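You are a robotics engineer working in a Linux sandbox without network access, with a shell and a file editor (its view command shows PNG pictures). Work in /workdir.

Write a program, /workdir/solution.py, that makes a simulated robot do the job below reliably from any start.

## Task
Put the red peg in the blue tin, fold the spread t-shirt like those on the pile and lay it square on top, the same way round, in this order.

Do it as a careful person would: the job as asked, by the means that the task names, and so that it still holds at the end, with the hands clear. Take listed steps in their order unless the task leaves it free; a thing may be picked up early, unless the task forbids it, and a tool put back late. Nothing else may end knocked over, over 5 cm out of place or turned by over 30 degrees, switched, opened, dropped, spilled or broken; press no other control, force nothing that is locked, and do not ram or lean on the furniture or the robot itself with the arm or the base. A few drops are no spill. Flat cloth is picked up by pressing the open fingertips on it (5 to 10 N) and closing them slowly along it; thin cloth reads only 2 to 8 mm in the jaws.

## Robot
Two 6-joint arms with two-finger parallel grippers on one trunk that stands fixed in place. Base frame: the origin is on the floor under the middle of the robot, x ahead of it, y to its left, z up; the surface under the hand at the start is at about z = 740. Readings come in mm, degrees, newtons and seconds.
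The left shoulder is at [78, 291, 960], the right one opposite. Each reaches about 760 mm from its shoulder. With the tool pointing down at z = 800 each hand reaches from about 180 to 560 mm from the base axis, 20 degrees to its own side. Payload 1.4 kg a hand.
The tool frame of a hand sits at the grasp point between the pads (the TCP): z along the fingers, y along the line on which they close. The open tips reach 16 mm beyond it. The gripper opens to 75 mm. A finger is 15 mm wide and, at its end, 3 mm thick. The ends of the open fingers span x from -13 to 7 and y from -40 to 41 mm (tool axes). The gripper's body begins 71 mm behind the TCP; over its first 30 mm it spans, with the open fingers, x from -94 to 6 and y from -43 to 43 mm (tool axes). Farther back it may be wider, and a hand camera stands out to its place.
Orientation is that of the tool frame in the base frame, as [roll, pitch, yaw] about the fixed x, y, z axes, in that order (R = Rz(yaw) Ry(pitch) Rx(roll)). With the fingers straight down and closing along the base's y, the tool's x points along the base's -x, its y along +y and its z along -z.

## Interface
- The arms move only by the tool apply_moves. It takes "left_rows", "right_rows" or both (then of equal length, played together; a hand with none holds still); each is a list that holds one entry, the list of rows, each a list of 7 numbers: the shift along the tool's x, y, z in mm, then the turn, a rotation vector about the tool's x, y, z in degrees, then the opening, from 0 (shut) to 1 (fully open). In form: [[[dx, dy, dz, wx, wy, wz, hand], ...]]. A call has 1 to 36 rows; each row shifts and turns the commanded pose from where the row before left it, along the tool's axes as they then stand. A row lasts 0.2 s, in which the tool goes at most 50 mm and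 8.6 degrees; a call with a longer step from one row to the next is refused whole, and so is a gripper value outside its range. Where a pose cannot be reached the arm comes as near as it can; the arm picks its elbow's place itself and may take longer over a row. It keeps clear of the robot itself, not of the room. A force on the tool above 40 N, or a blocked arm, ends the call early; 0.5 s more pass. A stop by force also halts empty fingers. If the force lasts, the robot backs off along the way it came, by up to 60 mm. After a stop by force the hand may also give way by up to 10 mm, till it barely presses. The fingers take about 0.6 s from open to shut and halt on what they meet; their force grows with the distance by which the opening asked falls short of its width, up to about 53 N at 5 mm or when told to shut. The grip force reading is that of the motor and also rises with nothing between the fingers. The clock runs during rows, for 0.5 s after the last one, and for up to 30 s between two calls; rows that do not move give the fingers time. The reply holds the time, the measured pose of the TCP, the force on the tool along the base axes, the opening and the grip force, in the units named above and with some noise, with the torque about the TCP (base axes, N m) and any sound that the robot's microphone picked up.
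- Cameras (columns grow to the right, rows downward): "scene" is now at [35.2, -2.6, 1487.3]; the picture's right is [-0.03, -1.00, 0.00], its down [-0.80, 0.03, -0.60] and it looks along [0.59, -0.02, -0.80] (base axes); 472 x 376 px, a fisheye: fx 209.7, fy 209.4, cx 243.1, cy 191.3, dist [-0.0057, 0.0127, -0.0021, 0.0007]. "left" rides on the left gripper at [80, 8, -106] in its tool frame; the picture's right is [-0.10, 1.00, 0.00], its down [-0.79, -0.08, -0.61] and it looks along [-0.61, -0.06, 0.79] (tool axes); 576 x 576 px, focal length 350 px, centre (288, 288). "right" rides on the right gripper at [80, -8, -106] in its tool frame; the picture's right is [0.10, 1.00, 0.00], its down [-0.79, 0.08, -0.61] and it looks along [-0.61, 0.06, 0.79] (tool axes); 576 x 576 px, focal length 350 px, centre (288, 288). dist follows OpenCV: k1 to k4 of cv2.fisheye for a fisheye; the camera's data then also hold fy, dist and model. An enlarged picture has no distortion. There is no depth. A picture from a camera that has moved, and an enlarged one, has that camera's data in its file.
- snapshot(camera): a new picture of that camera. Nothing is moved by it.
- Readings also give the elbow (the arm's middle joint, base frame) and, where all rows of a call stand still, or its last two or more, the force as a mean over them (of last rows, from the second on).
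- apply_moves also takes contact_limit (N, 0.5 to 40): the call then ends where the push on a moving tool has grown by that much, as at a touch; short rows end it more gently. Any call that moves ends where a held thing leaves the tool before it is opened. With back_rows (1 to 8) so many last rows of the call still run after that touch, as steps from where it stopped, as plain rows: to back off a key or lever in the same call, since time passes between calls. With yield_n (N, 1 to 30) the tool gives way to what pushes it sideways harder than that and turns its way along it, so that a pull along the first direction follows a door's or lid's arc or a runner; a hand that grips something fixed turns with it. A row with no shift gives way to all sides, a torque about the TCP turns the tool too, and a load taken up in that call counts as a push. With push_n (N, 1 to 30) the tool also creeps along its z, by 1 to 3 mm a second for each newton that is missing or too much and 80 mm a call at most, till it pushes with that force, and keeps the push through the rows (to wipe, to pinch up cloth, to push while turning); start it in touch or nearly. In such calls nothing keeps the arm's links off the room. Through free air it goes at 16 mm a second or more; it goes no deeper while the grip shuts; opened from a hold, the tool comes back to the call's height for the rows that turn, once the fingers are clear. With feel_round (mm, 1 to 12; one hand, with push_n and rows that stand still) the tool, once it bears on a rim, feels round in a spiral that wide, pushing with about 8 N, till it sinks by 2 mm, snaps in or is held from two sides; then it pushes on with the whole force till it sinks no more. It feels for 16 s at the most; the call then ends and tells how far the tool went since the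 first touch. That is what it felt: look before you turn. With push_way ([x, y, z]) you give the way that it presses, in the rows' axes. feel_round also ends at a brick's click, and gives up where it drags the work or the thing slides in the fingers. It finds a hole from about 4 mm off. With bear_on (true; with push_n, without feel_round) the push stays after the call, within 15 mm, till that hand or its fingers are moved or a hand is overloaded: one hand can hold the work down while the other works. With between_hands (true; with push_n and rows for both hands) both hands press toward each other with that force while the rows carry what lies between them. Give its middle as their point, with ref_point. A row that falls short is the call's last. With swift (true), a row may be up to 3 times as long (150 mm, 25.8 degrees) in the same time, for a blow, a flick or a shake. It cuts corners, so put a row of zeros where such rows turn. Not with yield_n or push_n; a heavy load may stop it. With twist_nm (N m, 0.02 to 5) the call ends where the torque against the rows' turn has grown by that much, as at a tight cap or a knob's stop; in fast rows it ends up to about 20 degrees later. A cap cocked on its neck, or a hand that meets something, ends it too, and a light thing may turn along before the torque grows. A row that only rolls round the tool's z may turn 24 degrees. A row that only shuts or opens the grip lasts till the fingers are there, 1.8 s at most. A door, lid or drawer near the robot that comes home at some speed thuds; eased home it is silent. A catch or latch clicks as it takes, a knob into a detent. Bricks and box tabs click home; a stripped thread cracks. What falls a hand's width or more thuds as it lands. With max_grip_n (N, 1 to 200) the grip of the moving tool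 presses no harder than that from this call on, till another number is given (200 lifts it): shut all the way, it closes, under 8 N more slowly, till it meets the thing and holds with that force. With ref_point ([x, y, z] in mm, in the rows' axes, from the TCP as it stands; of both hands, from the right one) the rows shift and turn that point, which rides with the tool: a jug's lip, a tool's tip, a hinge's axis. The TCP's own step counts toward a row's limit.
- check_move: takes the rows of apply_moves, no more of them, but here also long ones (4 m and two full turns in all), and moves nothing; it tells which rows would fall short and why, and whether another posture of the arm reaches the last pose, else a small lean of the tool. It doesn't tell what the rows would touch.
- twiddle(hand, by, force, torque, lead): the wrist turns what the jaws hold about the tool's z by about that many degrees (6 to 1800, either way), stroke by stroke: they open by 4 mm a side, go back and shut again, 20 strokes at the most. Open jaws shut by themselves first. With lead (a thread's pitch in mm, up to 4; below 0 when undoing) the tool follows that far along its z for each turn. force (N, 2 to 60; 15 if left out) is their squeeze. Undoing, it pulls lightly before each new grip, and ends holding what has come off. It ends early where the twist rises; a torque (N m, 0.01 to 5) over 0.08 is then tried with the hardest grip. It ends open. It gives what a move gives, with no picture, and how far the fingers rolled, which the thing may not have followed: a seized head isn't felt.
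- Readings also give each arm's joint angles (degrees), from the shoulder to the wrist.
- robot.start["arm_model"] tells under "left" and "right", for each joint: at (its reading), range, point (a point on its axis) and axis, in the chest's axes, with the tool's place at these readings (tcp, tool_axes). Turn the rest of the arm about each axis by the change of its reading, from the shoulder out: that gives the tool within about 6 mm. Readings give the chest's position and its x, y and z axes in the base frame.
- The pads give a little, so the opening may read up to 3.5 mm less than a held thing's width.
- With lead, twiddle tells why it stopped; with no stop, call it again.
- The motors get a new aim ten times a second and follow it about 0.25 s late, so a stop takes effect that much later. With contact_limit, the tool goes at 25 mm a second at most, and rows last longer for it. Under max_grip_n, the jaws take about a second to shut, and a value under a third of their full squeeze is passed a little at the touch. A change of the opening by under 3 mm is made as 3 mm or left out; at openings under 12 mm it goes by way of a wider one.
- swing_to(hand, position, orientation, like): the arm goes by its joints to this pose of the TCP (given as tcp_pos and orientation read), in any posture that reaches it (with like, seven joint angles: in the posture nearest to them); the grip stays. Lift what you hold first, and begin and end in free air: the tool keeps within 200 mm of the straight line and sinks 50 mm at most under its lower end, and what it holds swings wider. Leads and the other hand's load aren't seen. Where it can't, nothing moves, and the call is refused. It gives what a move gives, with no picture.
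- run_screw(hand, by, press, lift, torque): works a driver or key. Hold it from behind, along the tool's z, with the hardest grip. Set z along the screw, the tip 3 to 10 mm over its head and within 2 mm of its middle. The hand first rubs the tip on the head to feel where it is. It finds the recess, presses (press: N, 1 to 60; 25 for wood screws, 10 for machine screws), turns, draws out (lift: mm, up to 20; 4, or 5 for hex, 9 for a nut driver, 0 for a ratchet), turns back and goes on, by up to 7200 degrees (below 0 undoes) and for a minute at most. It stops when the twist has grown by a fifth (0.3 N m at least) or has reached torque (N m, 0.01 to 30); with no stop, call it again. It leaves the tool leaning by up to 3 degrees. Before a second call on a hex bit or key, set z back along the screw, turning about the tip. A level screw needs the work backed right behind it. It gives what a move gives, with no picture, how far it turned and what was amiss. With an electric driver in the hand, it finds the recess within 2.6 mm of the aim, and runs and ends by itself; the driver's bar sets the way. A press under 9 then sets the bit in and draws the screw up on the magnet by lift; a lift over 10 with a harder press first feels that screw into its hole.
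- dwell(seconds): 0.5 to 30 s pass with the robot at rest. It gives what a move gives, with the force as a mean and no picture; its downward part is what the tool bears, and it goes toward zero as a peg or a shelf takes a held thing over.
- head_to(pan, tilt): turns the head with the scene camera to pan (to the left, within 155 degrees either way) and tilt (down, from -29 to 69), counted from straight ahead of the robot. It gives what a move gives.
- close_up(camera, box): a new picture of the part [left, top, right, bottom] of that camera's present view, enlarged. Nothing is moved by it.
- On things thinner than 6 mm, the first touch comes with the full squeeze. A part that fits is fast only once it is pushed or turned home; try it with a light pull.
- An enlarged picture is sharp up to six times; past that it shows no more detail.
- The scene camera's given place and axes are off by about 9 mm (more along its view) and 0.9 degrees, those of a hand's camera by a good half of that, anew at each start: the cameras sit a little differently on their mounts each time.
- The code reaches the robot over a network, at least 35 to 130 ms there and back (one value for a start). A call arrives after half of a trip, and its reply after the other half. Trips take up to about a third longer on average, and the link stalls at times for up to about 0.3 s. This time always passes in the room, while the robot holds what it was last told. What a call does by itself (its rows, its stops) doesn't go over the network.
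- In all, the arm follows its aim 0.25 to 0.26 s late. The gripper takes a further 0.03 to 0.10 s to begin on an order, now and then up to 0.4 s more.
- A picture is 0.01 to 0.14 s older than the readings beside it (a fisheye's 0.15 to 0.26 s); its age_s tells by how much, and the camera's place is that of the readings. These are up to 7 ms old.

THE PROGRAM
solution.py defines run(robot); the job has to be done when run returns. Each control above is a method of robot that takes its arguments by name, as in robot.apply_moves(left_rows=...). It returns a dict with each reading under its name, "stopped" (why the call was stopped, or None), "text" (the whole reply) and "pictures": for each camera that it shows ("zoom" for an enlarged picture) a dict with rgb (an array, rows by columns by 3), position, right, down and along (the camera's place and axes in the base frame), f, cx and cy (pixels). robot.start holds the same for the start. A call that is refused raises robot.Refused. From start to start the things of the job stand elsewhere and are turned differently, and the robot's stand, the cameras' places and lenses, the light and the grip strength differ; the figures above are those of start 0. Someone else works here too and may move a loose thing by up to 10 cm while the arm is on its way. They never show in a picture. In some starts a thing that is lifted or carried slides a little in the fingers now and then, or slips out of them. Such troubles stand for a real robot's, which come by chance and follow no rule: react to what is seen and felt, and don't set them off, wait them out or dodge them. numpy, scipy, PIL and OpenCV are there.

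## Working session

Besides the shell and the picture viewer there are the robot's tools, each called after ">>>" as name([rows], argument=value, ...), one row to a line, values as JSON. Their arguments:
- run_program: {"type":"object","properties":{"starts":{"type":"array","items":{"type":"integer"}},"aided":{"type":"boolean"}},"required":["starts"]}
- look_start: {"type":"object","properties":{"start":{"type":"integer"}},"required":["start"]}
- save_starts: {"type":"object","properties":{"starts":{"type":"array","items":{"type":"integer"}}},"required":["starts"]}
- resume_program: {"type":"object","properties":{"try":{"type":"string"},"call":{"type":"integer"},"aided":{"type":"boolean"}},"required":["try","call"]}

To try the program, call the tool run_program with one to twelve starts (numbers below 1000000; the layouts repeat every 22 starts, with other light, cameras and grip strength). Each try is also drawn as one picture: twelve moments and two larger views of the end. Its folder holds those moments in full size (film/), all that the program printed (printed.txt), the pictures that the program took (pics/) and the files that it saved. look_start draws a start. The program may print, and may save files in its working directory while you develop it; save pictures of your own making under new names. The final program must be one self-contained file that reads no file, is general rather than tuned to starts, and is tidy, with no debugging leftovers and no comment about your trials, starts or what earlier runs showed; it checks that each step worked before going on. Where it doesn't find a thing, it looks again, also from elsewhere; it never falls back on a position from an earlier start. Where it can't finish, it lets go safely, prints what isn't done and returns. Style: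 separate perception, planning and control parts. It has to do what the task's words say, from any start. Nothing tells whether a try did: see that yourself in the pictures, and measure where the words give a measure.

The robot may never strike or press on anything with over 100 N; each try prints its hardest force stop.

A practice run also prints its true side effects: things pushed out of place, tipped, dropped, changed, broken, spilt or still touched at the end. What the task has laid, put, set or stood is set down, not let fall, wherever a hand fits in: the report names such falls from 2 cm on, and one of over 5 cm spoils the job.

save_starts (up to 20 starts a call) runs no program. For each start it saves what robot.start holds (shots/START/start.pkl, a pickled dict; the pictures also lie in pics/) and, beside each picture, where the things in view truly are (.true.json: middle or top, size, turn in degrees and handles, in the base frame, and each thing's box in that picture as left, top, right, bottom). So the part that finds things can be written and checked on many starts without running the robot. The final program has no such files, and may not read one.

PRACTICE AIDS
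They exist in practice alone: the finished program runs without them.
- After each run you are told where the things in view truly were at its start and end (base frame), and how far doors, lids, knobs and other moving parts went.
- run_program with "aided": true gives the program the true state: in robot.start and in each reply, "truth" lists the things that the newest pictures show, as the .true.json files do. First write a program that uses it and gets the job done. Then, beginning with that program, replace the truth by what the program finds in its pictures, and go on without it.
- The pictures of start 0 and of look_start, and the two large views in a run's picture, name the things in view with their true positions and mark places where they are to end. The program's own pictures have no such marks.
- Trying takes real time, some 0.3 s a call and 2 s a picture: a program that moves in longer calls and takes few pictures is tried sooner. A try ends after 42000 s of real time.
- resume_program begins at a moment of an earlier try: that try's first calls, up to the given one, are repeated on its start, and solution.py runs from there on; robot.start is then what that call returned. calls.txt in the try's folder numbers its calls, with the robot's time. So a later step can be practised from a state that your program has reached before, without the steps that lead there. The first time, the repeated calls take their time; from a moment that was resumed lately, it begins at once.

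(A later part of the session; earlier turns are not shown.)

```bash
cd /workdir; cat dev/src/30_planning.py
```

```text
# ======================================================================
# Planning
# ======================================================================

PITCHES, ROLLS = np.arange(-35.0, 56, 5), np.arange(-75.0, 76, 5)
# Balls round the parts of a hand behind its fingers: place from the fingertips, and radius.
HAND_BALLS = np.array([[77, 0, -122, 25], [-15, 25, -102, 25], [-15, -25, -102, 25],
                       [-75, 25, -102, 25], [-75, -25, -102, 25], [-47, 0, -170, 45.0]])
LINK_RADII = np.array([42.0, 38, 44, 38, 38, 50, 60, 46, 42, 42])   # from the wrist to the shoulder
PLATFORM_X, PLATFORM_Z = 162.0, 895.0       # its front and its top
LEVEL = 0.5         # a give in roll that keeps both fingertips on the cloth

Room = namedtuple("Room", "table near_edge tin pile")   # the table and the pile as outlines


def excess(value):
    return np.maximum(value, 0) ** 2


def hand_balls(pose):
    return pose.tip[..., None, :] + HAND_BALLS[:, :3] @ inverse(pose.axes)


def platform_gap(pose):
    """How far a hand stays from the platform that carries the arms."""
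    balls = hand_balls(pose)
    return np.min(np.maximum(balls[..., 0] - PLATFORM_X, balls[..., 2] - PLATFORM_Z) - HAND_BALLS[:, 3], -1)


def arm_balls(arm, joints):
    """The middles of balls round a hand and its arm."""
    pose, pivots, hinges = arm.chain(joints)
    shoulder, elbow, knuckle, wrist = (pivots[..., i, None, :] for i in (1, 2, 3, 4))
    shares = np.arange(4)[:, None] / 4
    return np.concatenate([hand_balls(pose), wrist, wrist + 35 * hinges[..., 4, None, :],
                           knuckle + shares * (elbow - knuckle), elbow + shares * (shoulder - elbow)], -2)


def arms_gap(first, second):
    """How far the balls round two arms stay from each other."""
    radii, gap = np.r_[HAND_BALLS[:, 3], LINK_RADII], np.inf
    first, second = np.float32(first), np.float32(second)
    for i, radius in enumerate(radii):
        offset = first - second[..., i, None, :]
        gap = np.minimum(gap, np.min(np.sqrt(np.einsum("...i,...i", offset, offset)) - radii, -1) - radius)
    return gap


def lean_costs(arm, tips, yaws, pitch=(10, 25), roll=(0, 40), floor=TABLE_Z, other=None):
    """How awkward each lean of the hand is at each place.

    Pitch and roll each hold the wished angle and the give round it; other holds the
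    balls round the other arm at each place, where that comes close.
    """
    def column(value):
        return np.broadcast_to(value, len(tips))[:, None, None]

    leans = hand_axes(0, PITCHES[:, None], ROLLS)
    pose = Pose(tips[:, None, None], turn(column(yaws)[..., None] * UP) @ leans)
    joints, margin = arm.solve(pose)
    lowest = np.min(hand_balls(Pose(np.zeros(3), leans))[..., 2] - HAND_BALLS[:, 3], -1)
    close = 0 if other is None else excess((35 - arms_gap(arm_balls(arm, joints), other[:, None, None])) / 6)
    return (((PITCHES[:, None] - column(pitch[0])) / column(pitch[1])) ** 2 + close
            + ((ROLLS - column(roll[0])) / column(roll[1])) ** 2
            + excess((9 - margin) / 2) + excess((22 - platform_gap(pose)) / 4)
            + excess((column(floor) + 25 - column(tips[:, 2]) - lowest) / 4))


def strain(arm, tips, yaws, **wishes):
    """How awkward each of these places is at its best lean."""
    return lean_costs(arm, tips, yaws, **wishes).min((1, 2))


def paired_strain(arms, ways):
    """The same for both hands at once, the right arm keeping clear of the left."""
    left = ways["left"]
    costs = lean_costs(arms["left"], **left).reshape(len(left["tips"]), -1)
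    i, j = np.divmod(costs.argmin(1), len(ROLLS))
    joints = arms["left"].solve(Pose(left["tips"], hand_axes(left["yaws"], PITCHES[i], ROLLS[j])))[0]
    return costs.min(1) + strain(arms["right"], other=arm_balls(arms["left"], joints), **ways["right"])


def hand_path(arm, tips, yaws, stiffness=(0.03, 0.004), **wishes):
    """Poses along the places that stay in reach and change their lean gently."""
    costs = lean_costs(arm, tips, yaws, **wishes)
    pitch_step = stiffness[0] * (PITCHES[:, None] - PITCHES) ** 2
    roll_step = stiffness[1] * (ROLLS[:, None] - ROLLS) ** 2
    for i in range(len(costs) - 2, -1, -1):
        ahead = np.min(costs[i + 1][None] + pitch_step[..., None], 1)
        costs[i] += np.min(ahead[:, None] + roll_step, 2)
    leans, step = [], 0
    for cost in costs:
        i, j = np.unravel_index(np.argmin(cost + step), cost.shape)
        leans.append((PITCHES[i], ROLLS[j]))
        step = pitch_step[i][:, None] + roll_step[j]
    leans = np.array(leans)
    smooth = np.r_[leans[:1], gaussian_filter1d(leans, 1.0, axis=0, mode="nearest")[1:-1], leans[1:][-1:]]
    margins = [arm.solve(Pose(tips, hand_axes(yaws, *option.T)))[1] for option in (smooth, leans)]
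    leans = np.where((margins[0] < np.minimum(margins[1], 4))[:, None], leans, smooth)
    return Pose(tips, hand_axes(yaws, *leans.T))


def paired_paths(arms, ways):
    """Paths of both hands that keep the arms apart; a way holds the arguments of hand_path."""
    paths, other = {}, None
    for hand in ("left", "right", "left"):
        paths[hand] = hand_path(arms[hand], other=other, **ways[hand])
        other = arm_balls(arms[hand], arms[hand].solve(paths[hand])[0])
    return paths


def part(path, index):
    return Pose(path.tip[index], path.axes[index])


def hand_pose(arm, tip, yaw, **wishes):
    return part(hand_path(arm, np.array([tip], float), np.array([yaw], float), **wishes), 0)


def raised(pose, by):
    return pose._replace(tip=pose.tip + by * UP)


def above(arm, pose, by):
    """The pose raised, and leaned outward as far as the arm needs there."""
    leans = turn(np.arange(0, 60, 4.0)[:, None] * toward(arm.bearing(pose.tip) - 90))
    options = Pose(np.stack([pose.tip + by * UP] * len(leans)), leans @ pose.axes)
    return part(options, np.argmax(np.minimum(arm.solve(options)[1], 3)))


def lookout(arm, point, distance):
    """A pose from which the hand's camera looks down on a point steeply and clear of the fingers."""
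    pitch, nearer = (a.ravel() for a in np.meshgrid(np.arange(-20, 50, 5.0), np.arange(0, 100, 20.0)))
    axes = hand_axes(arm.bearing(point), pitch)
    sight = (distance - nearer)[:, None] * unit(np.array([-0.3, 0, 1]))
    options = Pose(point - apply(axes, HAND_BALLS[0, :3] + sight), axes)
    cost = (pitch / 20 + nearer / 50 + excess((6 - arm.solve(options)[1]) / 2)
            + excess((25 - platform_gap(options)) / 5))
    return part(options, np.argmin(cost))


def park_pose(arm):
    """Beside the arm's base, where it hides little of the table."""
    base = arm.pivots[0]
    heading, yaw = (10.0, 0.0) if base[1] > 0 else (-68.0, -30.0)
    return Pose(at_height(base + 215 * toward(heading), 955), hand_axes(yaw))


def survey_poses(arm, shirt, spread, shot, count=12):
    """Varied poses from which a hand's camera sees the shirt's edge run two ways."""
    random = np.random.default_rng(0)
    side, tries = np.sign(arm.pivots[0, 1]), 1500
    tips = spread.point(random.uniform(-30, shirt.length, tries),
                             side * random.uniform(-0.6, 1.0, tries) * shirt.half_span,
                             random.choice([825.0, 825.0, 880.0, 950.0], tries))
    bearing = arm.bearing(tips)
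    lean = turn(random.uniform(0, 35, (tries, 1)) * toward(bearing - 90))
    poses = Pose(tips, lean @ hand_axes(bearing + random.uniform(-105, 105, tries)))
    joints, margin = arm.solve(poses)
    edge, normals = spread.point(*shirt.outline.points[::2].T), shirt.outline.normals[::2]
    own = (edge - (tips + poses.axes @ shot.origin)[:, None]) @ poses.axes @ shot.axes
    x, y = own[..., 0] / own[..., 2], own[..., 1] / own[..., 2]
    seen = (own[..., 2] > 0) & (own[..., 2] < 380) & (abs(x) < 0.75) & (y > -0.75) & (y < 0.1)
    variety = np.linalg.eigvalsh(np.einsum("pe,ei,ej->pij", 1.0 * seen, normals, normals))[:, 0]
    good = np.flatnonzero((margin > 8) & (variety > 9) & (tips[:, 0] > 240) & (platform_gap(poses) > 45))
    joints = joints[good] / [12, 10, 18, 12, 12, 40]
    chosen = [0]
    while len(chosen) < min(count, len(good)):
        chosen.append(np.argmax(norm(joints[:, None] - joints[chosen]).min(1)))
    return [part(poses, good[i]) for i in sorted(chosen, key=lambda i: joints[i, 5])]


def placements(xs, ys, headings):
    """A stack of frames with all these origins and headings."""
    x, y, heading = (a.ravel() for a in np.meshgrid(xs, ys, headings))
    return Frame(np.c_[x, y], heading)


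def some(frames, index):
    return Frame(frames.origin[index], frames.heading[index])


def spread_out(frames, local):
    """Local points (u, v) in each frame of a stack."""
    return Frame(frames.origin[:, None], frames.heading[:, None]).point(*np.asarray(local).T)


def eased(rows):
    """Shares from just over 0 to 1 that start and end slowly."""
    shares = np.arange(1, rows + 1) / rows
    return 0.4 * shares + 0.6 * np.sin(np.pi / 2 * shares) ** 2


def within_roll(arm, tips, yaws, most=100.0):
    """The yaws, or the nearest ones to which the wrist turns."""
    bearing = arm.bearing(tips)
    return bearing + np.clip(yaws - bearing, -most, most)


def between(first, second, shares, pivot):
    """Frames on the way from one to the other, on which the point pivot up u goes straight."""
    start, end = first.moved(pivot).origin, second.moved(pivot).origin
    shares = np.asarray(shares, float)
    return Frame(start + shares[..., None] * (end - start),
                 first.heading + shares * (second.heading - first.heading)).moved(-pivot)


def plan_peg(arm, peg, tin):
    """Poses for taking the peg and for setting it down, with the same lean so it stays level."""
    yaw = arm.bearing(peg.frame.origin) + (peg.frame.heading - arm.bearing(peg.frame.origin) + 90) % 180 - 90
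    tips = np.array([at_height(peg.frame.origin, TABLE_Z + 4), at_height(tin.centre, TABLE_Z + 9)])
    tips = np.r_[tips[:1], tips + 90 * UP, tips[1:]]
    yaws = np.repeat([yaw, arm.bearing(tin.centre)], 2)
    path = hand_path(arm, tips, yaws, stiffness=(1, 1), roll=(0, 3))
    return part(path, 0), part(path, 3)


def lift_and_carry(start, end, top, pivot):
    """Frames and heights in which a pinched line rises till the cloth hangs, and goes to the end."""
    rising = np.r_[0, eased(int(top / 19))]
    way = norm(end.moved(pivot).origin - start.moved(pivot).origin)
    going = eased(int(max(abs(end.heading - start.heading) / 7, way / 25, 4)))
    return between(start, end, np.r_[0 * rising, going], pivot), top * np.r_[rising, 1 + 0 * going]


class HalfFold:
    """The hem goes under the chest.

    The hands pinch both sides of the shirt at half its length and lift it till the halves
    hang together. They lay it down collar first, so the chest comes to lie on top.
    """

    OPENING = 36.0      # of the fingers before a pinch
    INSET = 16.0        # of the pinches from the cloth's edge
    STRETCH = 10.0      # by which the hands aim farther apart than the cloth allows
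    BEND = 20.0         # the length of cloth that the fold takes up
    RUN_UP = 12.0
    RELEASE = 14.0      # the fingertips' height when they let go
    SIDES = {"left": 1, "right": -1}

    def __init__(self, arms, shirt, length):
        self.arms, self.length, self.reach = arms, length, shirt.half_width - self.INSET
        self.pinches = {hand: (shirt.length - length, side * self.reach)
                        for hand, side in self.SIDES.items()}
        # (u, height) of the fingertips over the place where the doubled shirt will lie
        self.laying = resample([[length + self.RUN_UP, length + 5, 0],
                                [22, self.RELEASE + 16, 0], [0, self.RELEASE, 0]], 22.0)[:, :2]

    def lay_strain(self, pieces):
        total = 0
        for hand, side in self.SIDES.items():
            for u, height in self.laying[[0, -1]]:
                tips = pieces.point(u, side * self.reach, TABLE_Z + height)
                yaws = within_roll(self.arms[hand], tips, pieces.heading - 90 * side)
                total += strain(self.arms[hand], tips, yaws, pitch=(15, 40), roll=(side * 20, 60))
        return total

    def paths(self, spread, piece, pinches):
        """The hands' paths from the pinches until the doubled shirt lies, and the row where it hangs."""
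        line = spread.moved(self.pinches["left"][0])
        carried, height = lift_and_carry(line, piece.moved(self.laying[0, 0]), self.laying[0, 1], 0)
        headings = np.r_[carried.heading, np.full(len(self.laying), piece.heading)]
        ways = {}
        for hand, side in self.SIDES.items():
            v = side * (self.reach + self.STRETCH / 2)
            tips = np.r_[carried.point(0, v, CLOTH_Z + height),
                         piece.point(self.laying[:, 0], v, TABLE_Z + self.laying[:, 1])]
            tips[:6] += np.linspace(1, 0, 6)[:, None] * (pinches[hand] - tips[0])
            wish = side * np.r_[0 * height, np.linspace(10, 35, len(self.laying))]
            ways[hand] = dict(tips=tips, yaws=within_roll(self.arms[hand], tips, headings - 90 * side),
                              pitch=(15, 30), roll=(wish, np.r_[LEVEL, np.full(len(tips) - 1, 40)]),
                              stiffness=(0.08, 0.004))
        return paired_paths(self.arms, ways), [len(height), len(height) + 4]


class SideFold:
    """Both sides of the doubled shirt go under in one go, right on the pile.

    The hands pinch both ends of the left fold line and lift the shirt. They lay its right
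    side down, turn back, and lay the chest over it and over the left side, which hangs ahead.
    """

    OPENING = 36.0
    INSET = 22.0
    SKEW = 0.0
    STRETCH = 8.0
    TUCK = 5.0          # by which a pinch lies farther out on the cloth than its fold on the pile
    BEND = 15.0         # the length of cloth that the right fold takes up
    SINK = 18.0         # by which the hands go straight down before they turn back
    RELEASE = 18.0
    LEAN = 35.0
    PITCH = {"left": 25.0, "right": 5.0}

    def __init__(self, arms, shirt, length, width):
        self.arms, half = arms, width / 2
        line, end = half + self.TUCK / 2, half - self.TUCK
        self.line = line
        hem = shirt.length - length - HalfFold.BEND
        self.pinches = {"left": (self.INSET, line - self.SKEW / 2),
                        "right": (min(length - shirt.shoulder_drop(line), hem) - self.INSET, line + self.SKEW / 2)}
        # (v, height) of the fingertips over the pile. Going down as fast as across, they lay
        # the cloth without dragging it, and where it first touches sets the right fold.
        top, turning = shirt.half_span + line + 20, half + end + self.BEND + 4
        self.down = resample([[top - turning - half + 4, top, 0], [4 - half, turning, 0]], 22.0)[:, :2]
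        self.back = resample([[4 - half, turning - self.SINK, 0], [end - 18, self.RELEASE + 22, 0],
                              [end, self.RELEASE, 0]], 22.0)[:, :2]
        self.laying = np.r_[self.down, self.back]

    def pinch_strain(self, pieces):
        return paired_strain(self.arms, {
            hand: dict(tips=pieces.point(*at), yaws=pieces.heading, pitch=(self.PITCH[hand], 30), roll=(0, LEVEL))
            for hand, at in self.pinches.items()})

    def lay_strain(self, piles, top):
        return sum(paired_strain(self.arms, {
            hand: dict(tips=piles.point(at[0], v, top + height), yaws=piles.heading, floor=top - 20,
                       pitch=(self.PITCH[hand], 35), roll=(-self.LEAN / 2, 70))
            for hand, at in self.pinches.items()}) for v, height in self.laying[[0, len(self.down) - 1, -1]])

    def paths(self, piece, target, top, pinches):
        """The hands' paths from the pinches until the shirt lies, and the rows where they pause."""
        (near, far), line = (at[0] for at in self.pinches.values()), self.line
        carried, height = lift_and_carry(piece.moved(0, line), target.moved(0, self.laying[0, 0]),
                                         top + self.laying[0, 1] - CLOTH_Z, (near + far) / 2)
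        yaws = np.r_[carried.heading, np.full(len(self.laying), target.heading)]
        wish = -self.LEAN * np.r_[0 * height, np.linspace(0.3, 1, len(self.laying))]
        ways = {}
        for hand, u in (("left", near - self.STRETCH / 2), ("right", far + self.STRETCH / 2)):
            tips = np.r_[carried.point(u, 0, CLOTH_Z + height),
                         target.point(u, self.laying[:, 0], top + self.laying[:, 1])]
            tips[:6] += np.linspace(1, 0, 6)[:, None] * (pinches[hand] - tips[0])
            ways[hand] = dict(tips=tips, yaws=yaws, pitch=(self.PITCH[hand], 25), stiffness=(0.08, 0.004),
                              roll=(wish, np.r_[LEVEL, np.full(len(tips) - 1, 40)]),
                              floor=np.where(np.arange(len(tips)) < len(height), TABLE_Z, top - 20))
        stops = len(height) + np.array([0, 3, 6, len(self.down), len(self.laying) - 3])
        return paired_paths(self.arms, ways), stops


def depth_in(slab, frames, points):
    """How deep sets of points reach into a slab that lies in each of these frames."""
    offset = points[..., None, :, :2] - frames.moved(slab.length / 2).origin[:, None]
    u, v = (abs(dot(offset, toward(frames.heading + a)[:, None, :2])) for a in (0, 90))
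    return np.max(np.minimum(slab.length / 2 - u, slab.width / 2 - v), -1)


def advanced(frames, along, across, angle):
    """Frames after an arc with this chord and this turn in radians."""
    half = np.degrees(angle) / 2
    return frames.moved(0 * half, 0 * half, half).moved(along, across, half)


def arc_between(start, end):
    angle = wrap(end.heading - start.heading)
    along, across = (dot(end.origin - start.origin, toward(start.heading + angle / 2 + a)[..., :2]) for a in (0, 90))
    return along, across, np.radians(angle)


class Shove:
    """Strokes of the shut fingertips against the pile's sides that slide it over the table.

    A stroke drives the pile across itself. It can slant only a little, but it steers by
    meeting the pile off its middle, so a few strokes reach any place, as a car is parked.
    Frames lie at the pile's middle.
    """

    SPIN_RADIUS = 84.0      # how far from the pile's middle its friction acts
    SLANT = 0.17            # more, and the fingers slip along the side
    RUN_UP = 38.0
    HEIGHT = 14.0
    LEAN = {1: 18.0, -1: 27.0}      # by the way of the stroke: 1 to the left, -1 to the right

    def __init__(self, arm, slab, near_edge):
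        self.arm, self.end, self.half = arm, slab.length / 2, slab.width / 2
        self.farthest, self.nearest = self.end - 40, near_edge + self.end - 10
        self.contact = {1: self.half, -1: self.half - 4}    # how far out the fingers meet the pile

    def turn_of(self, place, along, across):
        return (place * across + np.sign(across) * self.half * along) / self.SPIN_RADIUS ** 2

    def nearest_stroke(self, along, across, angle):
        """The fingers' place along the side, and the arc that a stroke can give, for a wished arc."""
        across = np.copysign(np.maximum(abs(across), 0.1), across)
        along = np.clip(along, -self.SLANT * abs(across), self.SLANT * abs(across))
        place = (angle - self.turn_of(0, along, across)) * self.SPIN_RADIUS ** 2 / across
        return np.clip(place, -self.farthest, self.farthest), along, across

    def error(self, start, goal):
        """About how far the pile's corners are from their places."""
        along, across, angle = arc_between(start, goal)
        return np.hypot(along, abs(across) + self.end * abs(angle))

    def first_stroke(self, start, goal, way, tolerance):
        """The first of the best three strokes or fewer; none goes past the goal along the way."""
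        place, slant, across = (a.ravel() for a in np.meshgrid(
            np.linspace(-1, 1, 11) * self.farthest, [-self.SLANT, 0, self.SLANT],
            np.outer([-1, 1], [10, 20, 32, 45, 60, 80, 100, 125])))
        options = np.c_[np.zeros(3), [place, slant * abs(across), across]]
        options = options[:, abs(self.turn_of(*options)) < 0.55]
        arcs = options[1], options[2], self.turn_of(*options)

        def effort(place, along, across):
            return (across != 0) * (1 + (across / 150) ** 2 + (self.turn_of(place, along, across) / 0.5) ** 2)

        def trespass(frames):
            return (excess(way * (frames.origin[..., 1] - goal.origin[1]) / 8 - 1)
                    + excess((self.nearest - frames.origin[..., 0]) / 8))

        first = advanced(start, *arcs)
        second = advanced(Frame(first.origin[:, None], first.heading[:, None]), *arcs)
        along, across, angle = arc_between(second, goal)
        last = self.nearest_stroke(along, across, angle)
        missed = np.hypot(along - last[1], self.end * (angle - self.turn_of(*last)))
        cost = ((effort(*options) + trespass(first))[:, None] + effort(*options) + trespass(second)
                + effort(*last) + (across / 75) ** 2 + 2 * (missed / tolerance) ** 2)
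        i, j = np.unravel_index(np.argmin(cost), cost.shape)
        return options[:, i or j] if i or j else np.array([part[0, 0] for part in last])

    def path(self, start, place, along, across):
        """The hand's path for a stroke, run-up and retreat included, and where it leaves the pile."""
        side = int(np.sign(across))
        shares = np.r_[0, 0, 0, 0, eased(int(abs(across) / 11) + 2), 1]
        frames = advanced(start, *np.outer([along, across, self.turn_of(place, along, across)], shares))
        out = np.full(len(shares), self.contact[side])
        out[:4] = out[0] + np.array([1, 0.55, 0.2, 0]) * (self.half + self.RUN_UP - out[0])
        out[-1] += 25
        tips = frames.point(place, -side * out, TABLE_Z + self.HEIGHT)
        return hand_path(self.arm, tips, frames.heading, stiffness=(0.3, 0.3), pitch=(5, 25),
                         roll=(side * self.LEAN[side], 6), floor=TABLE_Z - 10), some(frames, -1)

    def learn(self, across, expected, found):
        """Take it that the fingers met the pile about as much too late as it fell short."""
        side = int(np.sign(across))
        self.contact[side] -= 0.6 * np.clip(side * arc_between(found, expected)[1], -15, 15)


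def plan_places(half_fold, side_fold, shirt, spread, pile, room):
    """Where the doubled shirt and the pile should lie for the side fold."""
    length, outline = half_fold.length, shirt.doubled(half_fold.length)
    rim = outline.points[::10]
    body = np.clip(rim, [0, -shirt.half_width], [length, shirt.half_width])
    piles = placements(room.near_edge + np.arange(120, 271, 20), np.arange(-350, -199, 25), np.arange(-45, 6, 10.0))
    along, across, angle = arc_between(pile.frame.moved(pile.length / 2), piles)
    piles = piles.moved(-pile.length / 2)
    corners = spread_out(piles, pile.frame.local(slab_corners(pile)))
    pile_cost = (excess((room.table.distance(corners).max(1) - 5) / 15) + (across / 400) ** 2
                 + (2.2 * along / np.maximum(abs(across), 100)) ** 2 + (angle / 1.0) ** 2)
    piles, pile_cost = some(piles, pile_cost < pile_cost.min() + 3), pile_cost[pile_cost < pile_cost.min() + 3]
    pieces = placements(room.near_edge + np.arange(135, 290, 25), np.arange(-100, 101, 25),
                        np.arange(-100, -49, 10.0)).moved(-length / 2)
    rims, bodies = spread_out(pieces, rim), spread_out(pieces, body)
    tin = np.stack([dot(room.tin.centre - pieces.origin, toward(pieces.heading + a)[:, :2]) for a in (0, 90)], 1)
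    piece_cost = (excess((room.tin.radius + 30 - outline.distance(tin)) / 10)
                  + excess((15 - room.pile.distance(rims).min(1)) / 25)
                  + excess((room.table.distance(bodies).max(1) + 10) / 10)
                  + ((pieces.heading - spread.heading) / 90) ** 2)
    keep = piece_cost < piece_cost.min() + 4
    pieces, rims, bodies = some(pieces, keep), rims[keep], bodies[keep]
    cost = ((piece_cost[keep] + half_fold.lay_strain(pieces) + side_fold.pinch_strain(pieces))[:, None]
            + pile_cost + side_fold.lay_strain(piles, pile.top)
            + excess((depth_in(pile, piles, rims) + 10) / 40) + excess((depth_in(pile, piles, bodies) + 20) / 10))
    i, j = np.unravel_index(np.argmin(cost), cost.shape)
    note("places", some(pieces, i).moved(length / 2), some(piles, j).moved(pile.length / 2), cost.min(), cost.shape)
    return some(pieces, i), some(piles, j)
```

```bash
cd /workdir; cat dev/src/40_control.py dev/src/50_job.py; cat solution.py
```

```text
# ======================================================================
# Control
# ======================================================================

class Rig:
    """Moves the hands along paths of true poses, making up for the joints' errors."""

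    # How far a joint trails its command: so many degrees, and more for each N m of load.
    DRAG = np.array([0.2, 0.1, 0.1, 0.7, 0.35, 1.4])
    DRAG_PER_LOAD = np.array([0.0, 0.12, 0.12, 0.6, 0.0, 0.0])

    def __init__(self, robot):
        self.robot, self.reading = robot, robot.start
        self.arms = {hand: Arm(robot.start, hand) for hand in HANDS}
        self.aim = {hand: self.joints(hand) for hand in HANDS}      # true joint angles
        self.command = {hand: self.arms[hand].pose(self.aim[hand]) for hand in HANDS}
        self.sense = {hand: np.zeros(6) for hand in HANDS}          # of each joint's last motion
        self.opening = {hand: min(self.gap(hand), FULL_OPENING) for hand in HANDS}

    def call(self, name, **arguments):
        reply = getattr(self.robot, name)(**arguments)
        if "left_tcp_pos" in reply:
            self.reading = reply
        return reply

    def joints(self, hand):
        return np.array(self.reading[hand + "_joint angles"], float)[Arm.USED]

    def true_joints(self, hand):
        return self.joints(hand) + self.arms[hand].error(self.joints(hand))

    def pose(self, hand):
        return self.arms[hand].pose(self.true_joints(hand))

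    def aimed(self, hand):
        return self.arms[hand].pose(self.aim[hand])

    def gap(self, hand):
        return self.reading[hand + "_finger_gap"]

    def anchor(self, hand, pose=None):
        """Send a free hand to an absolute pose, after which its command is known exactly."""
        arm = self.arms[hand]
        aim = self.aim[hand] if pose is None else arm.solve(pose)[0]
        joints = aim - arm.error(aim)
        command = arm.pose(joints)
        self.call("swing_to", hand=hand, like=np.insert(joints, 2, 0).tolist(),
                  position=(command.tip - command.axes @ FINGERTIPS).tolist(),
                  orientation=Rotation.from_matrix(command.axes).as_euler("xyz", degrees=True).tolist())
        self.sense[hand] = np.clip((joints - self.joints(hand)) / self.drag(hand, aim), -1, 1)
        self.aim[hand], self.command[hand] = aim, command

    def drag(self, hand, joints):
        return self.DRAG + self.DRAG_PER_LOAD * abs(self.arms[hand].loads(joints))

    def commands(self, hand, aims):
        """The joint commands that bring an arm to these true angles, one after the other."""
        arm, sense, senses = self.arms[hand], self.sense[hand], []
        for step in np.diff(aims, axis=0, prepend=self.aim[hand][None]):
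            sense = np.clip(sense + step / 0.25, -1, 1)
            senses.append(sense)
        joints = aims - arm.error(aims) + np.array(senses) * self.drag(hand, aims)
        return np.clip(joints, arm.limits[:, 0], arm.limits[:, 1]), sense

    def rows(self, aims, openings):
        """Rows for joint paths of equal length, split where a step would be too long."""
        paths, senses, pieces = {}, {}, 1
        for hand, path in aims.items():
            joints, senses[hand] = self.commands(hand, path)
            joints = np.r_[[self.arms[hand].solve(self.command[hand])[0]], joints]
            pose = self.arms[hand].pose(joints)
            shift = norm(np.diff(pose.tip, axis=0))
            twist = norm(turn_vector(inverse(pose.axes[:-1]) @ pose.axes[1:]))
            pieces = np.maximum(pieces, np.ceil(np.maximum(shift / 45, twist / 8.2))).astype(int)
            paths[hand] = np.c_[joints, np.r_[self.opening[hand], openings[hand]]]
        marks = np.concatenate([i + np.arange(1, n + 1) / n for i, n in enumerate(pieces)])
        rows, ends = {}, {}
        for hand, path in paths.items():
            path = np.stack([np.interp(marks, np.arange(len(path)), c) for c in path.T], 1)
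            pose, last = self.arms[hand].pose(path[:, :6]), self.command[hand]
            axes = np.r_[[last.axes], pose.axes]
            centres = np.r_[[last.tip], pose.tip] - axes @ FINGERTIPS
            back = inverse(axes[:-1])
            rows[hand] = np.c_[apply(back, np.diff(centres, axis=0)), turn_vector(back @ axes[1:]),
                               np.clip(path[:, 6] / FULL_OPENING, 0, 1)]
            ends[hand] = Pose(pose.tip[-1], pose.axes[-1]), senses[hand]
        return rows, ends

    def play(self, aims, opening=None, **options):
        """Run the arms through true joint angles, a row each; opening in mm, one or one a row."""
        count = len(next(iter(aims.values())))
        openings = {hand: np.broadcast_to(self.opening[hand] if opening is None else opening, count)
                    for hand in aims}
        rows, ends = self.rows(aims, openings)
        for first in range(0, len(next(iter(rows.values()))), 36):
            reply = self.call("apply_moves", **options, **{
                hand + "_rows": [part[first:first + 36].tolist()] for hand, part in rows.items()})
            short = [line for line in reply["text"].splitlines() if "out of reach" in line]
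            if reply["stopped"] or short:
                for hand in aims:
                    self.aim[hand] = self.true_joints(hand)
                    self.command[hand] = self.arms[hand].pose(self.joints(hand))
                raise Trouble("a move ended early: " + (reply["stopped"] or short[0]))
        for hand in aims:
            self.command[hand], self.sense[hand] = ends[hand]
            self.aim[hand], self.opening[hand] = aims[hand][-1], openings[hand][-1]

    def solve(self, paths):
        aims = {}
        for hand, path in paths.items():
            aims[hand], margin = self.arms[hand].solve(path)
            if np.min(margin) < -5:
                raise Trouble(f"the {hand} hand cannot reach where it should go")
        return aims

    def follow(self, paths, opening=None, **options):
        self.play(self.solve(paths), opening, **options)

    def shift(self, offsets, rows, opening=None, **options):
        """Move hands straight by these offsets in so many rows."""
        shares = np.arange(1, rows + 1)[:, None] / rows
        poses = {hand: self.aimed(hand) for hand in offsets}
        self.follow({hand: Pose(pose.tip + shares * offsets[hand], np.stack([pose.axes] * rows))
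                     for hand, pose in poses.items()}, opening, **options)

    def travel(self, goals, opening=None, rows=2):
        """Move hands to poses in so many rows or more, never lower than the start or the goal."""
        ends = self.solve(goals)
        rows = max(rows, *(int(np.ceil(abs(end - self.aim[hand]).max() / 6)) for hand, end in ends.items()))
        shares = np.arange(1, rows + 1)[:, None] / rows
        aims = {}
        for hand, end in ends.items():
            path = self.arms[hand].pose(self.aim[hand] + shares * (end - self.aim[hand]))
            floor = min(self.aimed(hand).tip[2], goals[hand].tip[2])
            aims[hand] = self.arms[hand].solve(path._replace(
                tip=at_height(path.tip, np.maximum(path.tip[:, 2], floor))))[0]
        self.play(aims, opening)

    def settle(self, hands, tolerance=2.0):
        """Nudge free hands until their fingertips are over the places aimed at."""
        goals = {hand: self.aim[hand] for hand in hands}
        nudges = {hand: np.zeros(6) for hand in hands}
        for _ in range(3):
            off = [hand for hand in hands
                   if norm((self.pose(hand).tip - self.arms[hand].pose(goals[hand]).tip)[:2]) > tolerance]
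            if not off:
                break
            for hand in off:
                nudges[hand] += 0.8 * (goals[hand] - self.true_joints(hand))
            self.play({hand: (goals[hand] + nudges[hand])[None] for hand in off})


class Eyes:
    """Takes pictures and places their cameras where the calibration found them."""

    def __init__(self, rig):
        self.rig = rig
        self.scene_error = np.zeros(6)
        self.shifts = {hand: np.zeros(3) for hand in HANDS}
        self.mounts = {hand: np.eye(3) for hand in HANDS}
        self.fisheye = None

    def aim_head(self, pan, tilt):
        self.rig.call("head_to", pan=pan, tilt=tilt)
        self.fisheye = self.rig.call("snapshot", camera="scene")["pictures"]["scene"]

    def scene(self, points, margin=8):
        """An enlarged view of the part of the scene that holds these points."""
        pixels = fisheye_pixels(self.fisheye, points)
        middle, half = (pixels.max(0) + pixels.min(0)) / 2, np.ptp(pixels, axis=0).max() / 2 + margin
        size = np.array(self.fisheye["rgb"].shape[1::-1])
        box = np.r_[np.clip(middle - max(half, 30), 0, size), np.clip(middle + max(half, 30), 0, size)]
        view = View(self.rig.call("close_up", camera="scene", box=box.astype(int).tolist())["pictures"]["zoom"])
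        return self.corrected(view)

    def corrected(self, view):
        view.origin = view.origin + self.scene_error[:3]
        view.axes = turn(self.scene_error[3:]) @ view.axes
        return view

    def shot(self, hand):
        """A hand's picture with its camera as given."""
        view = View(self.rig.call("snapshot", camera=hand)["pictures"][hand])
        joints = self.rig.joints(hand)
        read = self.rig.arms[hand].pose(joints)
        return Shot(joints, (view.origin - read.tip) @ read.axes, read.axes.T @ view.axes, view)

    def hand(self, hand):
        shot, pose = self.shot(hand), self.rig.pose(hand)
        axes = pose.axes @ self.mounts[hand]
        shot.view.origin = pose.tip + axes @ (shot.origin + self.shifts[hand])
        shot.view.axes = axes @ shot.axes
        return shot.view



# ======================================================================
# The job
# ======================================================================

WORK_AREA = np.array([[x, y, TABLE_Z] for x in (180, 850) for y in (-800, 450)], float)
HOVER = 25.0            # the fingertips' height over a place before they go down on it
PRESS_DEPTH = 11.0      # aiming so far under the cloth presses on it with 5 to 10 N


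def around(points, margin):
    """The corners of a level box that holds the points with a margin."""
    low, high = points.min(0) - margin, points.max(0) + margin
    return np.array([[x, y, points[0, 2]] for x in (low[0], high[0]) for y in (low[1], high[1])])


class Job:
    def __init__(self, robot):
        self.rig = Rig(robot)
        self.eyes, self.arms = Eyes(self.rig), self.rig.arms

    # ---- moves that several steps share ----

    def park(self, *hands):
        self.rig.travel({hand: park_pose(self.arms[hand]) for hand in hands or HANDS})

    def hover(self, paths, opening):
        """Bring the fingertips just over the starts of these paths, one hand after the other."""
        starts = {hand: part(path, 0) for hand, path in paths.items()}
        for hand in sorted(starts, reverse=True):
            self.rig.travel({hand: above(self.arms[hand], starts[hand], 65)}, opening)
        self.rig.travel({hand: above(self.arms[hand], pose, HOVER) for hand, pose in starts.items()})
        self.rig.settle(list(paths))
        note("hover", {hand: self.rig.pose(hand).tip - raised(pose, 25).tip for hand, pose in starts.items()})

    def press(self, paths, depth):
        self.rig.travel({hand: raised(part(path, 0), -depth) for hand, path in paths.items()}, rows=3)
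        note("pressed", {hand: (self.rig.pose(hand).tip - self.rig.aimed(hand).tip, self.rig.reading[hand + "_contact_force"][2]) for hand in paths})

    def pinch(self, paths, opening, depth=PRESS_DEPTH):
        """Pinch the cloth at the starts of the paths, and lift it as far as their third rows."""
        self.press(paths, depth)
        closing = np.r_[0.75, 0.5, 0.25, np.zeros(6)] * opening
        moves = {}
        for hand, path in paths.items():
            moves[hand] = part(path, np.r_[np.zeros(7, int), 1, 2])
            moves[hand].tip[:7, 2] -= depth + 0.3 * np.arange(1, 8)
        self.rig.follow(moves, closing)
        note("pinched", {hand: (self.rig.pose(hand).tip - self.rig.aimed(hand).tip, self.rig.gap(hand)) for hand in paths})

    def carry(self, paths, stops, watch):
        """Follow the paths on from the pinch; at each stop make up for how far the hands stray."""
        trims = {hand: np.zeros((2, 3)) for hand in paths}
        for first, last in zip((3, *stops), (*stops, len(paths["left"].tip))):
            moves = {hand: part(path, np.s_[first:last]) for hand, path in paths.items()}
            ramp = np.minimum(np.arange(1, last - first + 1) / 2, 1)[:, None]
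            self.rig.follow({hand: move._replace(tip=move.tip + trims[hand][0] + ramp * trims[hand][1])
                             for hand, move in moves.items()})
            line = unit(moves["right"].tip[-1] - moves["left"].tip[-1])
            for hand, move in moves.items():
                stray = move.tip[-1] - self.rig.pose(hand).tip
                trims[hand] = np.array([trims[hand].sum(0), 0.8 * (stray - line * dot(stray, line))])
            note("carried", {hand: (watch.local(self.rig.pose(hand).tip) - watch.local(move.tip[-1]), self.rig.pose(hand).tip[2] - move.tip[-1, 2], self.rig.gap(hand)) for hand, move in moves.items()})

    def let_go(self, hands, away):
        """Open the fingers a little and draw them out of the cloth."""
        moves = {}
        for hand in hands:
            pose = self.rig.aimed(hand)
            back = np.array([0, 0, 0, 0, 0.3, 0.65, 1])[:, None]
            tips = pose.tip + back * (away - 30 * pose.axes[:, 2]) + back ** 2 * 25 * UP
            moves[hand] = Pose(tips, np.stack([pose.axes] * len(tips)))
            moves[hand].tip[:4, 2] += 0.3 * np.arange(1, 5)
        self.rig.follow(moves, 20)

    # ---- getting to know the scene ----

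    def get_ready(self):
        rig, eyes = self.rig, self.eyes
        eyes.aim_head(-15, 58)
        for hand in HANDS:
            rig.anchor(hand, park_pose(self.arms[hand]))
        wide = eyes.scene(WORK_AREA)
        table = find_table(wide)
        rough = wide.on_level(cloth_borders(wide, table)[0], CLOTH_Z)
        scene = eyes.scene(rough)
        border = smoothed(cloth_borders(scene, table)[0])
        self.trace_shirt(scene, border)
        shots = {}
        for hand in HANDS:
            shots[hand] = [eyes.shot(hand)]
            for pose in survey_poses(self.arms[hand], self.shirt, self.spread, shots[hand][0]):
                rig.travel({hand: pose}, FULL_OPENING)
                rig.call("dwell", seconds=0.5)
                shots[hand].append(eyes.shot(hand))
            self.park(hand)
            eyes.shifts[hand] = fingertip_shift(shots[hand], rig.gap(hand))
        eyes.scene_error, eyes.mounts, misfit = calibrate(self.arms, shots, eyes.shifts, scene, border)
        note("calibrated", misfit, eyes.scene_error, eyes.shifts, [a.offset for a in self.arms.values()])
        for hand in HANDS:
            rig.aim[hand] = rig.true_joints(hand)
        self.trace_shirt(eyes.corrected(scene), border)
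        self.table = find_table(eyes.corrected(wide))
        self.tin = find_tin(wide, wide.covered_by(self.table))
        self.pile = self.measure_pile(wide.on_level(cloth_borders(wide, self.table)[1], TABLE_Z + 30))
        s = self.shirt
        note("shirt", self.spread, s.length, s.half_width, s.half_span, s.print_at, "tin", self.tin, "pile", self.pile, slab_middle(self.pile))

    def trace_shirt(self, view, border):
        points = view.on_level(border, CLOTH_Z)
        self.spread = shirt_frame(points)
        print_at = self.spread.local(view.on_level(find_print(view, border), CLOTH_Z))[0]
        self.shirt = Shirt(self.spread.local(points), print_at)
        self.motif = Motif(view, self.spread.moved(print_at))

    def find_motif(self, guess, z, reach=60, swing=36):
        """A view of the print that should lie near the frame guess, and its frame there."""
        view = self.eyes.scene(around(guess.point([0], [0], z), reach + 110))
        frame, likeness = self.motif.locate(view, guess, z, reach, swing)
        note("motif", guess.local(frame.origin), frame.heading - guess.heading, likeness)
        if likeness < 0.6:
            raise Trouble("a shirt's print is not to be seen")
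        return view, frame

    def look_down_on(self, scene, motif, z):
        """The right hand's view of a print that the scene view shows, and the print's true place."""
        guess = motif.point(0, 0, z)
        self.rig.travel({"right": lookout(self.arms["right"], motif.point(45, 0, z), 300)})
        self.rig.call("dwell", seconds=0.5)
        view = self.eyes.hand("right")
        self.park("right")
        seen, likeness = self.motif.locate(view, motif, z, 45, 6)
        middle = crossing([(scene, scene.pixels(guess)), (view, view.pixels(seen.point(0, 0, z)))])
        note("print", guess, middle, likeness, seen.heading - motif.heading)
        return view, middle

    def measure_pile(self, rough):
        """The pile's top shirt; its print gives its height, from two cameras, and its way round."""
        z = rough[0, 2]
        scene = self.eyes.scene(rough, 10)
        motif = self.motif.locate(scene, Frame(centroid_of(rough), 0.0), z, 90, 180)[0]
        top = self.look_down_on(scene, motif, z)[1][2]
        return measure_slab(scene, self.motif.locate(scene, motif, top, 30, 6)[0], top)

    def track_pile(self, guess):
        """Find the pile near the frame guess."""
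        pile = self.pile
        self.pile = pile._replace(frame=self.find_motif(guess.moved(pile.print_at), pile.top)[1].moved(-pile.print_at))

    def room(self):
        table = Outline(self.table)
        near_edge = self.spread.origin[0] + table.distance(self.spread.origin)
        return Room(table, near_edge, self.tin, Outline(slab_corners(self.pile)))

    # ---- the peg ----

    def off_prints(self, view):
        inner = self.spread.point(*(self.shirt.outline.points * [1, 0.55]).T)
        return view.covered_by(self.table) & ~view.covered_by(inner) & ~view.covered_by(slab_corners(self.pile))

    def peg_to_tin(self):
        rig, eyes, hand = self.rig, self.eyes, "left"
        view = eyes.scene(WORK_AREA * [1, 0.7, 1] + [0, 150, 0])
        peg = find_peg(view, self.off_prints(view))
        for height in (90, 35):
            take, put = plan_peg(self.arms[hand], peg, self.tin)
            rig.travel({hand: raised(take, height)}, 50)
            view = eyes.hand(hand)
            seen = find_peg(view, self.off_prints(view))
            note("peg", peg, "->", seen)
            peg = seen or peg
        take, put = plan_peg(self.arms[hand], peg, self.tin)
        rig.travel({hand: raised(take, 28)})
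        rig.settle([hand])
        rig.shift({hand: -28 * UP}, 3)
        note("at peg", rig.pose(hand).tip - take.tip)
        rig.shift({hand: 0 * UP}, 1, 0, max_grip_n=20)
        held = rig.gap(hand)
        rig.shift({hand: 90 * UP}, 3)
        for height in (90, 55):
            rig.travel({hand: raised(put, height)})
            view = eyes.hand(hand)
            self.tin = find_tin(view, view.covered_by(self.table), self.tin) or self.tin
            tip = rig.pose(hand).tip
            note("gap", held, rig.gap(hand), "tin", self.tin, "peg", find_peg(view, view.covered_by(around(tip[None], 60)), tip[2] - 4), tip)
            put = put._replace(tip=at_height(self.tin.centre, put.tip[2]))
        rig.travel({hand: raised(put, 50)})
        rig.settle([hand])
        rig.shift({hand: -50 * UP}, 4)
        note("at tin", rig.pose(hand).tip - put.tip)
        rig.shift({hand: 0 * UP}, 1, held + 14, max_grip_n=200)
        rig.shift({hand: 90 * UP}, 3)
        eyes.hand(hand)

    # ---- the shirt ----

    def fold_half(self):
        shirt, length = self.shirt, self.pile.length + EXTRA_LENGTH
        fold = HalfFold(self.arms, shirt, length)
        self.spread = self.find_motif(self.spread.moved(shirt.print_at), CLOTH_Z)[1].moved(-shirt.print_at)
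        side_fold = SideFold(self.arms, shirt, length, self.pile.width + EXTRA_WIDTH)
        self.doubled, self.work_place = plan_places(
            fold, side_fold, shirt, self.spread, self.pile, self.room())
        paths, stops = fold.paths(self.spread, self.doubled,
                                  {hand: self.spread.point(*at) for hand, at in fold.pinches.items()})
        self.hover(paths, fold.OPENING)
        self.pinch(paths, fold.OPENING)
        self.carry(paths, stops, self.doubled.moved(100))
        self.let_go(HANDS, -10 * toward(self.doubled.heading))
        self.park()
        peek(self, self.doubled.moved(110), True, 170, 1.8, "piece")

    def shove_pile(self, goal, way, tolerance):
        rig, arm, middle = self.rig, self.arms["right"], self.pile.length / 2
        shove, goal = Shove(arm, self.pile, self.room().near_edge), goal.moved(middle)
        self.track_pile(self.pile.frame)
        for _ in range(10):
            start = self.pile.frame.moved(middle)
            if shove.error(start, goal) < tolerance:
                break
            stroke = shove.first_stroke(start, goal, way, tolerance)
            path, end = shove.path(start, *stroke)
            rig.travel({"right": above(arm, part(path, 0), 85)}, 0)
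            rig.travel({"right": part(path, 0)}, rows=4)
            rig.follow({"right": part(path, np.s_[1:])})
            rig.travel({"right": above(arm, part(path, -1), 85)}, rows=3)
            self.park("right")
            self.track_pile(end.moved(-middle))
            note("stroke", int(np.sign(stroke[2])), arc_between(start, end), "did", arc_between(start, self.pile.frame.moved(middle)), "at", stroke[0], shove.contact[np.sign(stroke[2])], "left", shove.error(self.pile.frame.moved(middle), goal))
            shove.learn(stroke[2], end, self.pile.frame.moved(middle))

    def fetch_pile(self):
        self.home = self.pile.frame
        note("truth", truth(self))
        self.shove_pile(self.work_place, 1, 22)
        peek(self, self.pile.frame.moved(self.pile.length / 2), True, 160, 0.9, "pile", self.pile.top, self.pile)

    def fold_sides(self):
        shirt, z = self.shirt, CLOTH_Z + 3
        chest = shirt.length - shirt.print_at
        view, motif = self.find_motif(self.doubled.moved(self.pile.length - chest), z)
        below = lower_edge(view, motif, z, np.r_[65:100:5])
        self.doubled, length = motif.moved(-below), below + chest
        note("doubled", self.doubled, length, [lower_edge(view, motif, z, [v]) for v in (-90, 0, 90)])
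        fold = SideFold(self.arms, shirt, length, self.pile.width + EXTRA_WIDTH)
        target = self.pile.frame.moved((self.pile.length - length) / 2)
        paths, stops = fold.paths(self.doubled, target, self.pile.top,
                                  {hand: self.doubled.point(*at) for hand, at in fold.pinches.items()})
        self.hover(paths, fold.OPENING)
        self.pinch(paths, fold.OPENING)
        self.carry(paths, stops, target.moved(110))
        self.let_go(HANDS, 0 * UP)
        self.park()
        z = self.pile.top + 12
        scene, motif = self.find_motif(target.moved(below), z)
        view, middle = self.look_down_on(scene, motif, z)
        self.laid = Frame(middle[:2], motif.heading), middle[2]
        note("packet print off", target.moved(below).local(middle), motif.heading - target.heading, middle[2] - self.pile.top)
        peek(self, self.pile.frame.moved(self.pile.length / 2), True, 160, 0.9, "packet", middle[2] - 12, self.pile)
        inspect(self)

    def return_pile(self):
        motif, top = self.laid
        offset = self.pile.frame.moved(self.pile.print_at)
        goal = self.home.moved(self.pile.print_at).moved(*offset.local(motif.origin), motif.heading - offset.heading)
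        self.pile = self.pile._replace(frame=motif.moved(-self.pile.print_at), top=top)
        self.shove_pile(goal.moved(-self.pile.print_at), -1, 8)
        peek(self, self.pile.frame.moved(self.pile.length / 2), True, 160, 0.9, "final", self.pile.top, self.pile)


EXTRA_WIDTH, EXTRA_LENGTH = 6.0, 4.0
import sys; sys.path.insert(0,'/workdir/dev')
from harness import *
def run(robot):
    m=load();job,_=begin(m,robot);rig=job.rig;UP=m.UP
    try:
        if _=='foldhalf':
            job.work_place=m.Frame(np.array([468.,-250]),-15.).moved(-110);job.fetch_pile();save(m,job,'fetchpile')
        shirt,z=job.shirt,m.CLOTH_Z+3;chest=shirt.length-shirt.print_at
        view,motif=job.find_motif(job.doubled.moved(job.pile.length-chest),z)
        below=m.lower_edge(view,motif,z,np.r_[65:100:5]);D,length=motif.moved(-below),below+chest
        fold=m.SideFold(job.arms,shirt,length,job.pile.width+6);target=job.pile.frame.moved((job.pile.length-length)/2)
        paths,stops=fold.paths(D,target,job.pile.top,{h:D.point(*at) for h,at in fold.pinches.items()});m.note(fold.pinches,length)
        job.hover(paths,fold.OPENING);job.pinch(paths,fold.OPENING)
        top=int(np.argmax(paths['left'].tip[:,2]>paths['left'].tip[:,2].max()-.5))+1
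        def face(name):
            a,b=(rig.pose(h).tip for h in m.HANDS);e=m.unit(m.at_height(b-a,0));U,H=np.meshgrid(np.arange(-80,260.),np.arange(30,-400,-1.))
            P=a+U[...,None]*e+H[...,None]*UP;view=job.eyes.scene(P[::100,::100].reshape(-1,3),10);uv=np.float32(view.pixels(P)-.5);rgb=cv2.remap(m.LAST,uv[...,0],uv[...,1],1)
            for p in (a,b): cv2.drawMarker(rgb,(int(80+(p-a)@e),int(30-(p-a)[2])),(0,255,255),0,14)
            cv2.imwrite(name+'.png',rgb[...,::-1])
        def go(i,P=paths): rig.follow({h:m.part(p,i) for h,p in P.items()})
        go(np.s_[3:top]);face('face1');go(np.s_[top:top+4]);face('face2');go(np.s_[top+4:stops[0]])
        n=len(paths['left'].tip);first=stops[0]
        for k,tilt in enumerate((0,0,14)):
            P={}
            for h,sg in (('left',.5),('right',-.5)):
                p=m.part(paths[h],np.s_[first-3:]);a=np.clip((np.arange(first-3,n)-stops[3])/(n-1-stops[3]),0,1)[:,None]*np.pi/2
                P[h]=p._replace(tip=p.tip+sg*tilt*(np.cos(a)*UP+np.sin(a)*m.toward(target.heading+90)))
            if k: go(np.s_[-2:1:-1],P)
            job.carry(P,stops[1:]-first+3,target)
            v,f=job.find_motif(target.moved(below),job.pile.top+30)
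            m.peek(job,job.pile.frame.moved(job.pile.length/2),True,160,.9,'held%d'%k,job.pile.top+22,job.pile)
        job.let_go(m.HANDS,0*UP);job.park();job.find_motif(target.moved(below),job.pile.top+30)
        m.peek(job,job.pile.frame.moved(job.pile.length/2),True,160,.9,'packet',job.pile.top+22,job.pile)
        m.inspect(job)
        F=job.pile.frame.moved(110);arm=job.arms['right']
        for name,yaw,pt in (('sideR',job.pile.frame.heading-75,F.point(0,-190,775)),('sideF',job.pile.frame.heading,F.point(170,0,800))):
            try:
                pose=m.hand_pose(arm,pt,yaw,pitch=(-15,10),roll=(0,5));rig.travel({'right':m.above(arm,pose,90)},75);rig.travel({'right':pose});job.eyes.hand('right');cv2.imwrite(name+'.png',m.LAST[...,::-1]);rig.travel({'right':m.above(arm,pose,90)})
            except m.Trouble as e: m.note(name,e)
    except Exception as e:
        m.note(traceback.format_exc());print('FAILED',repr(e)[:300])
```

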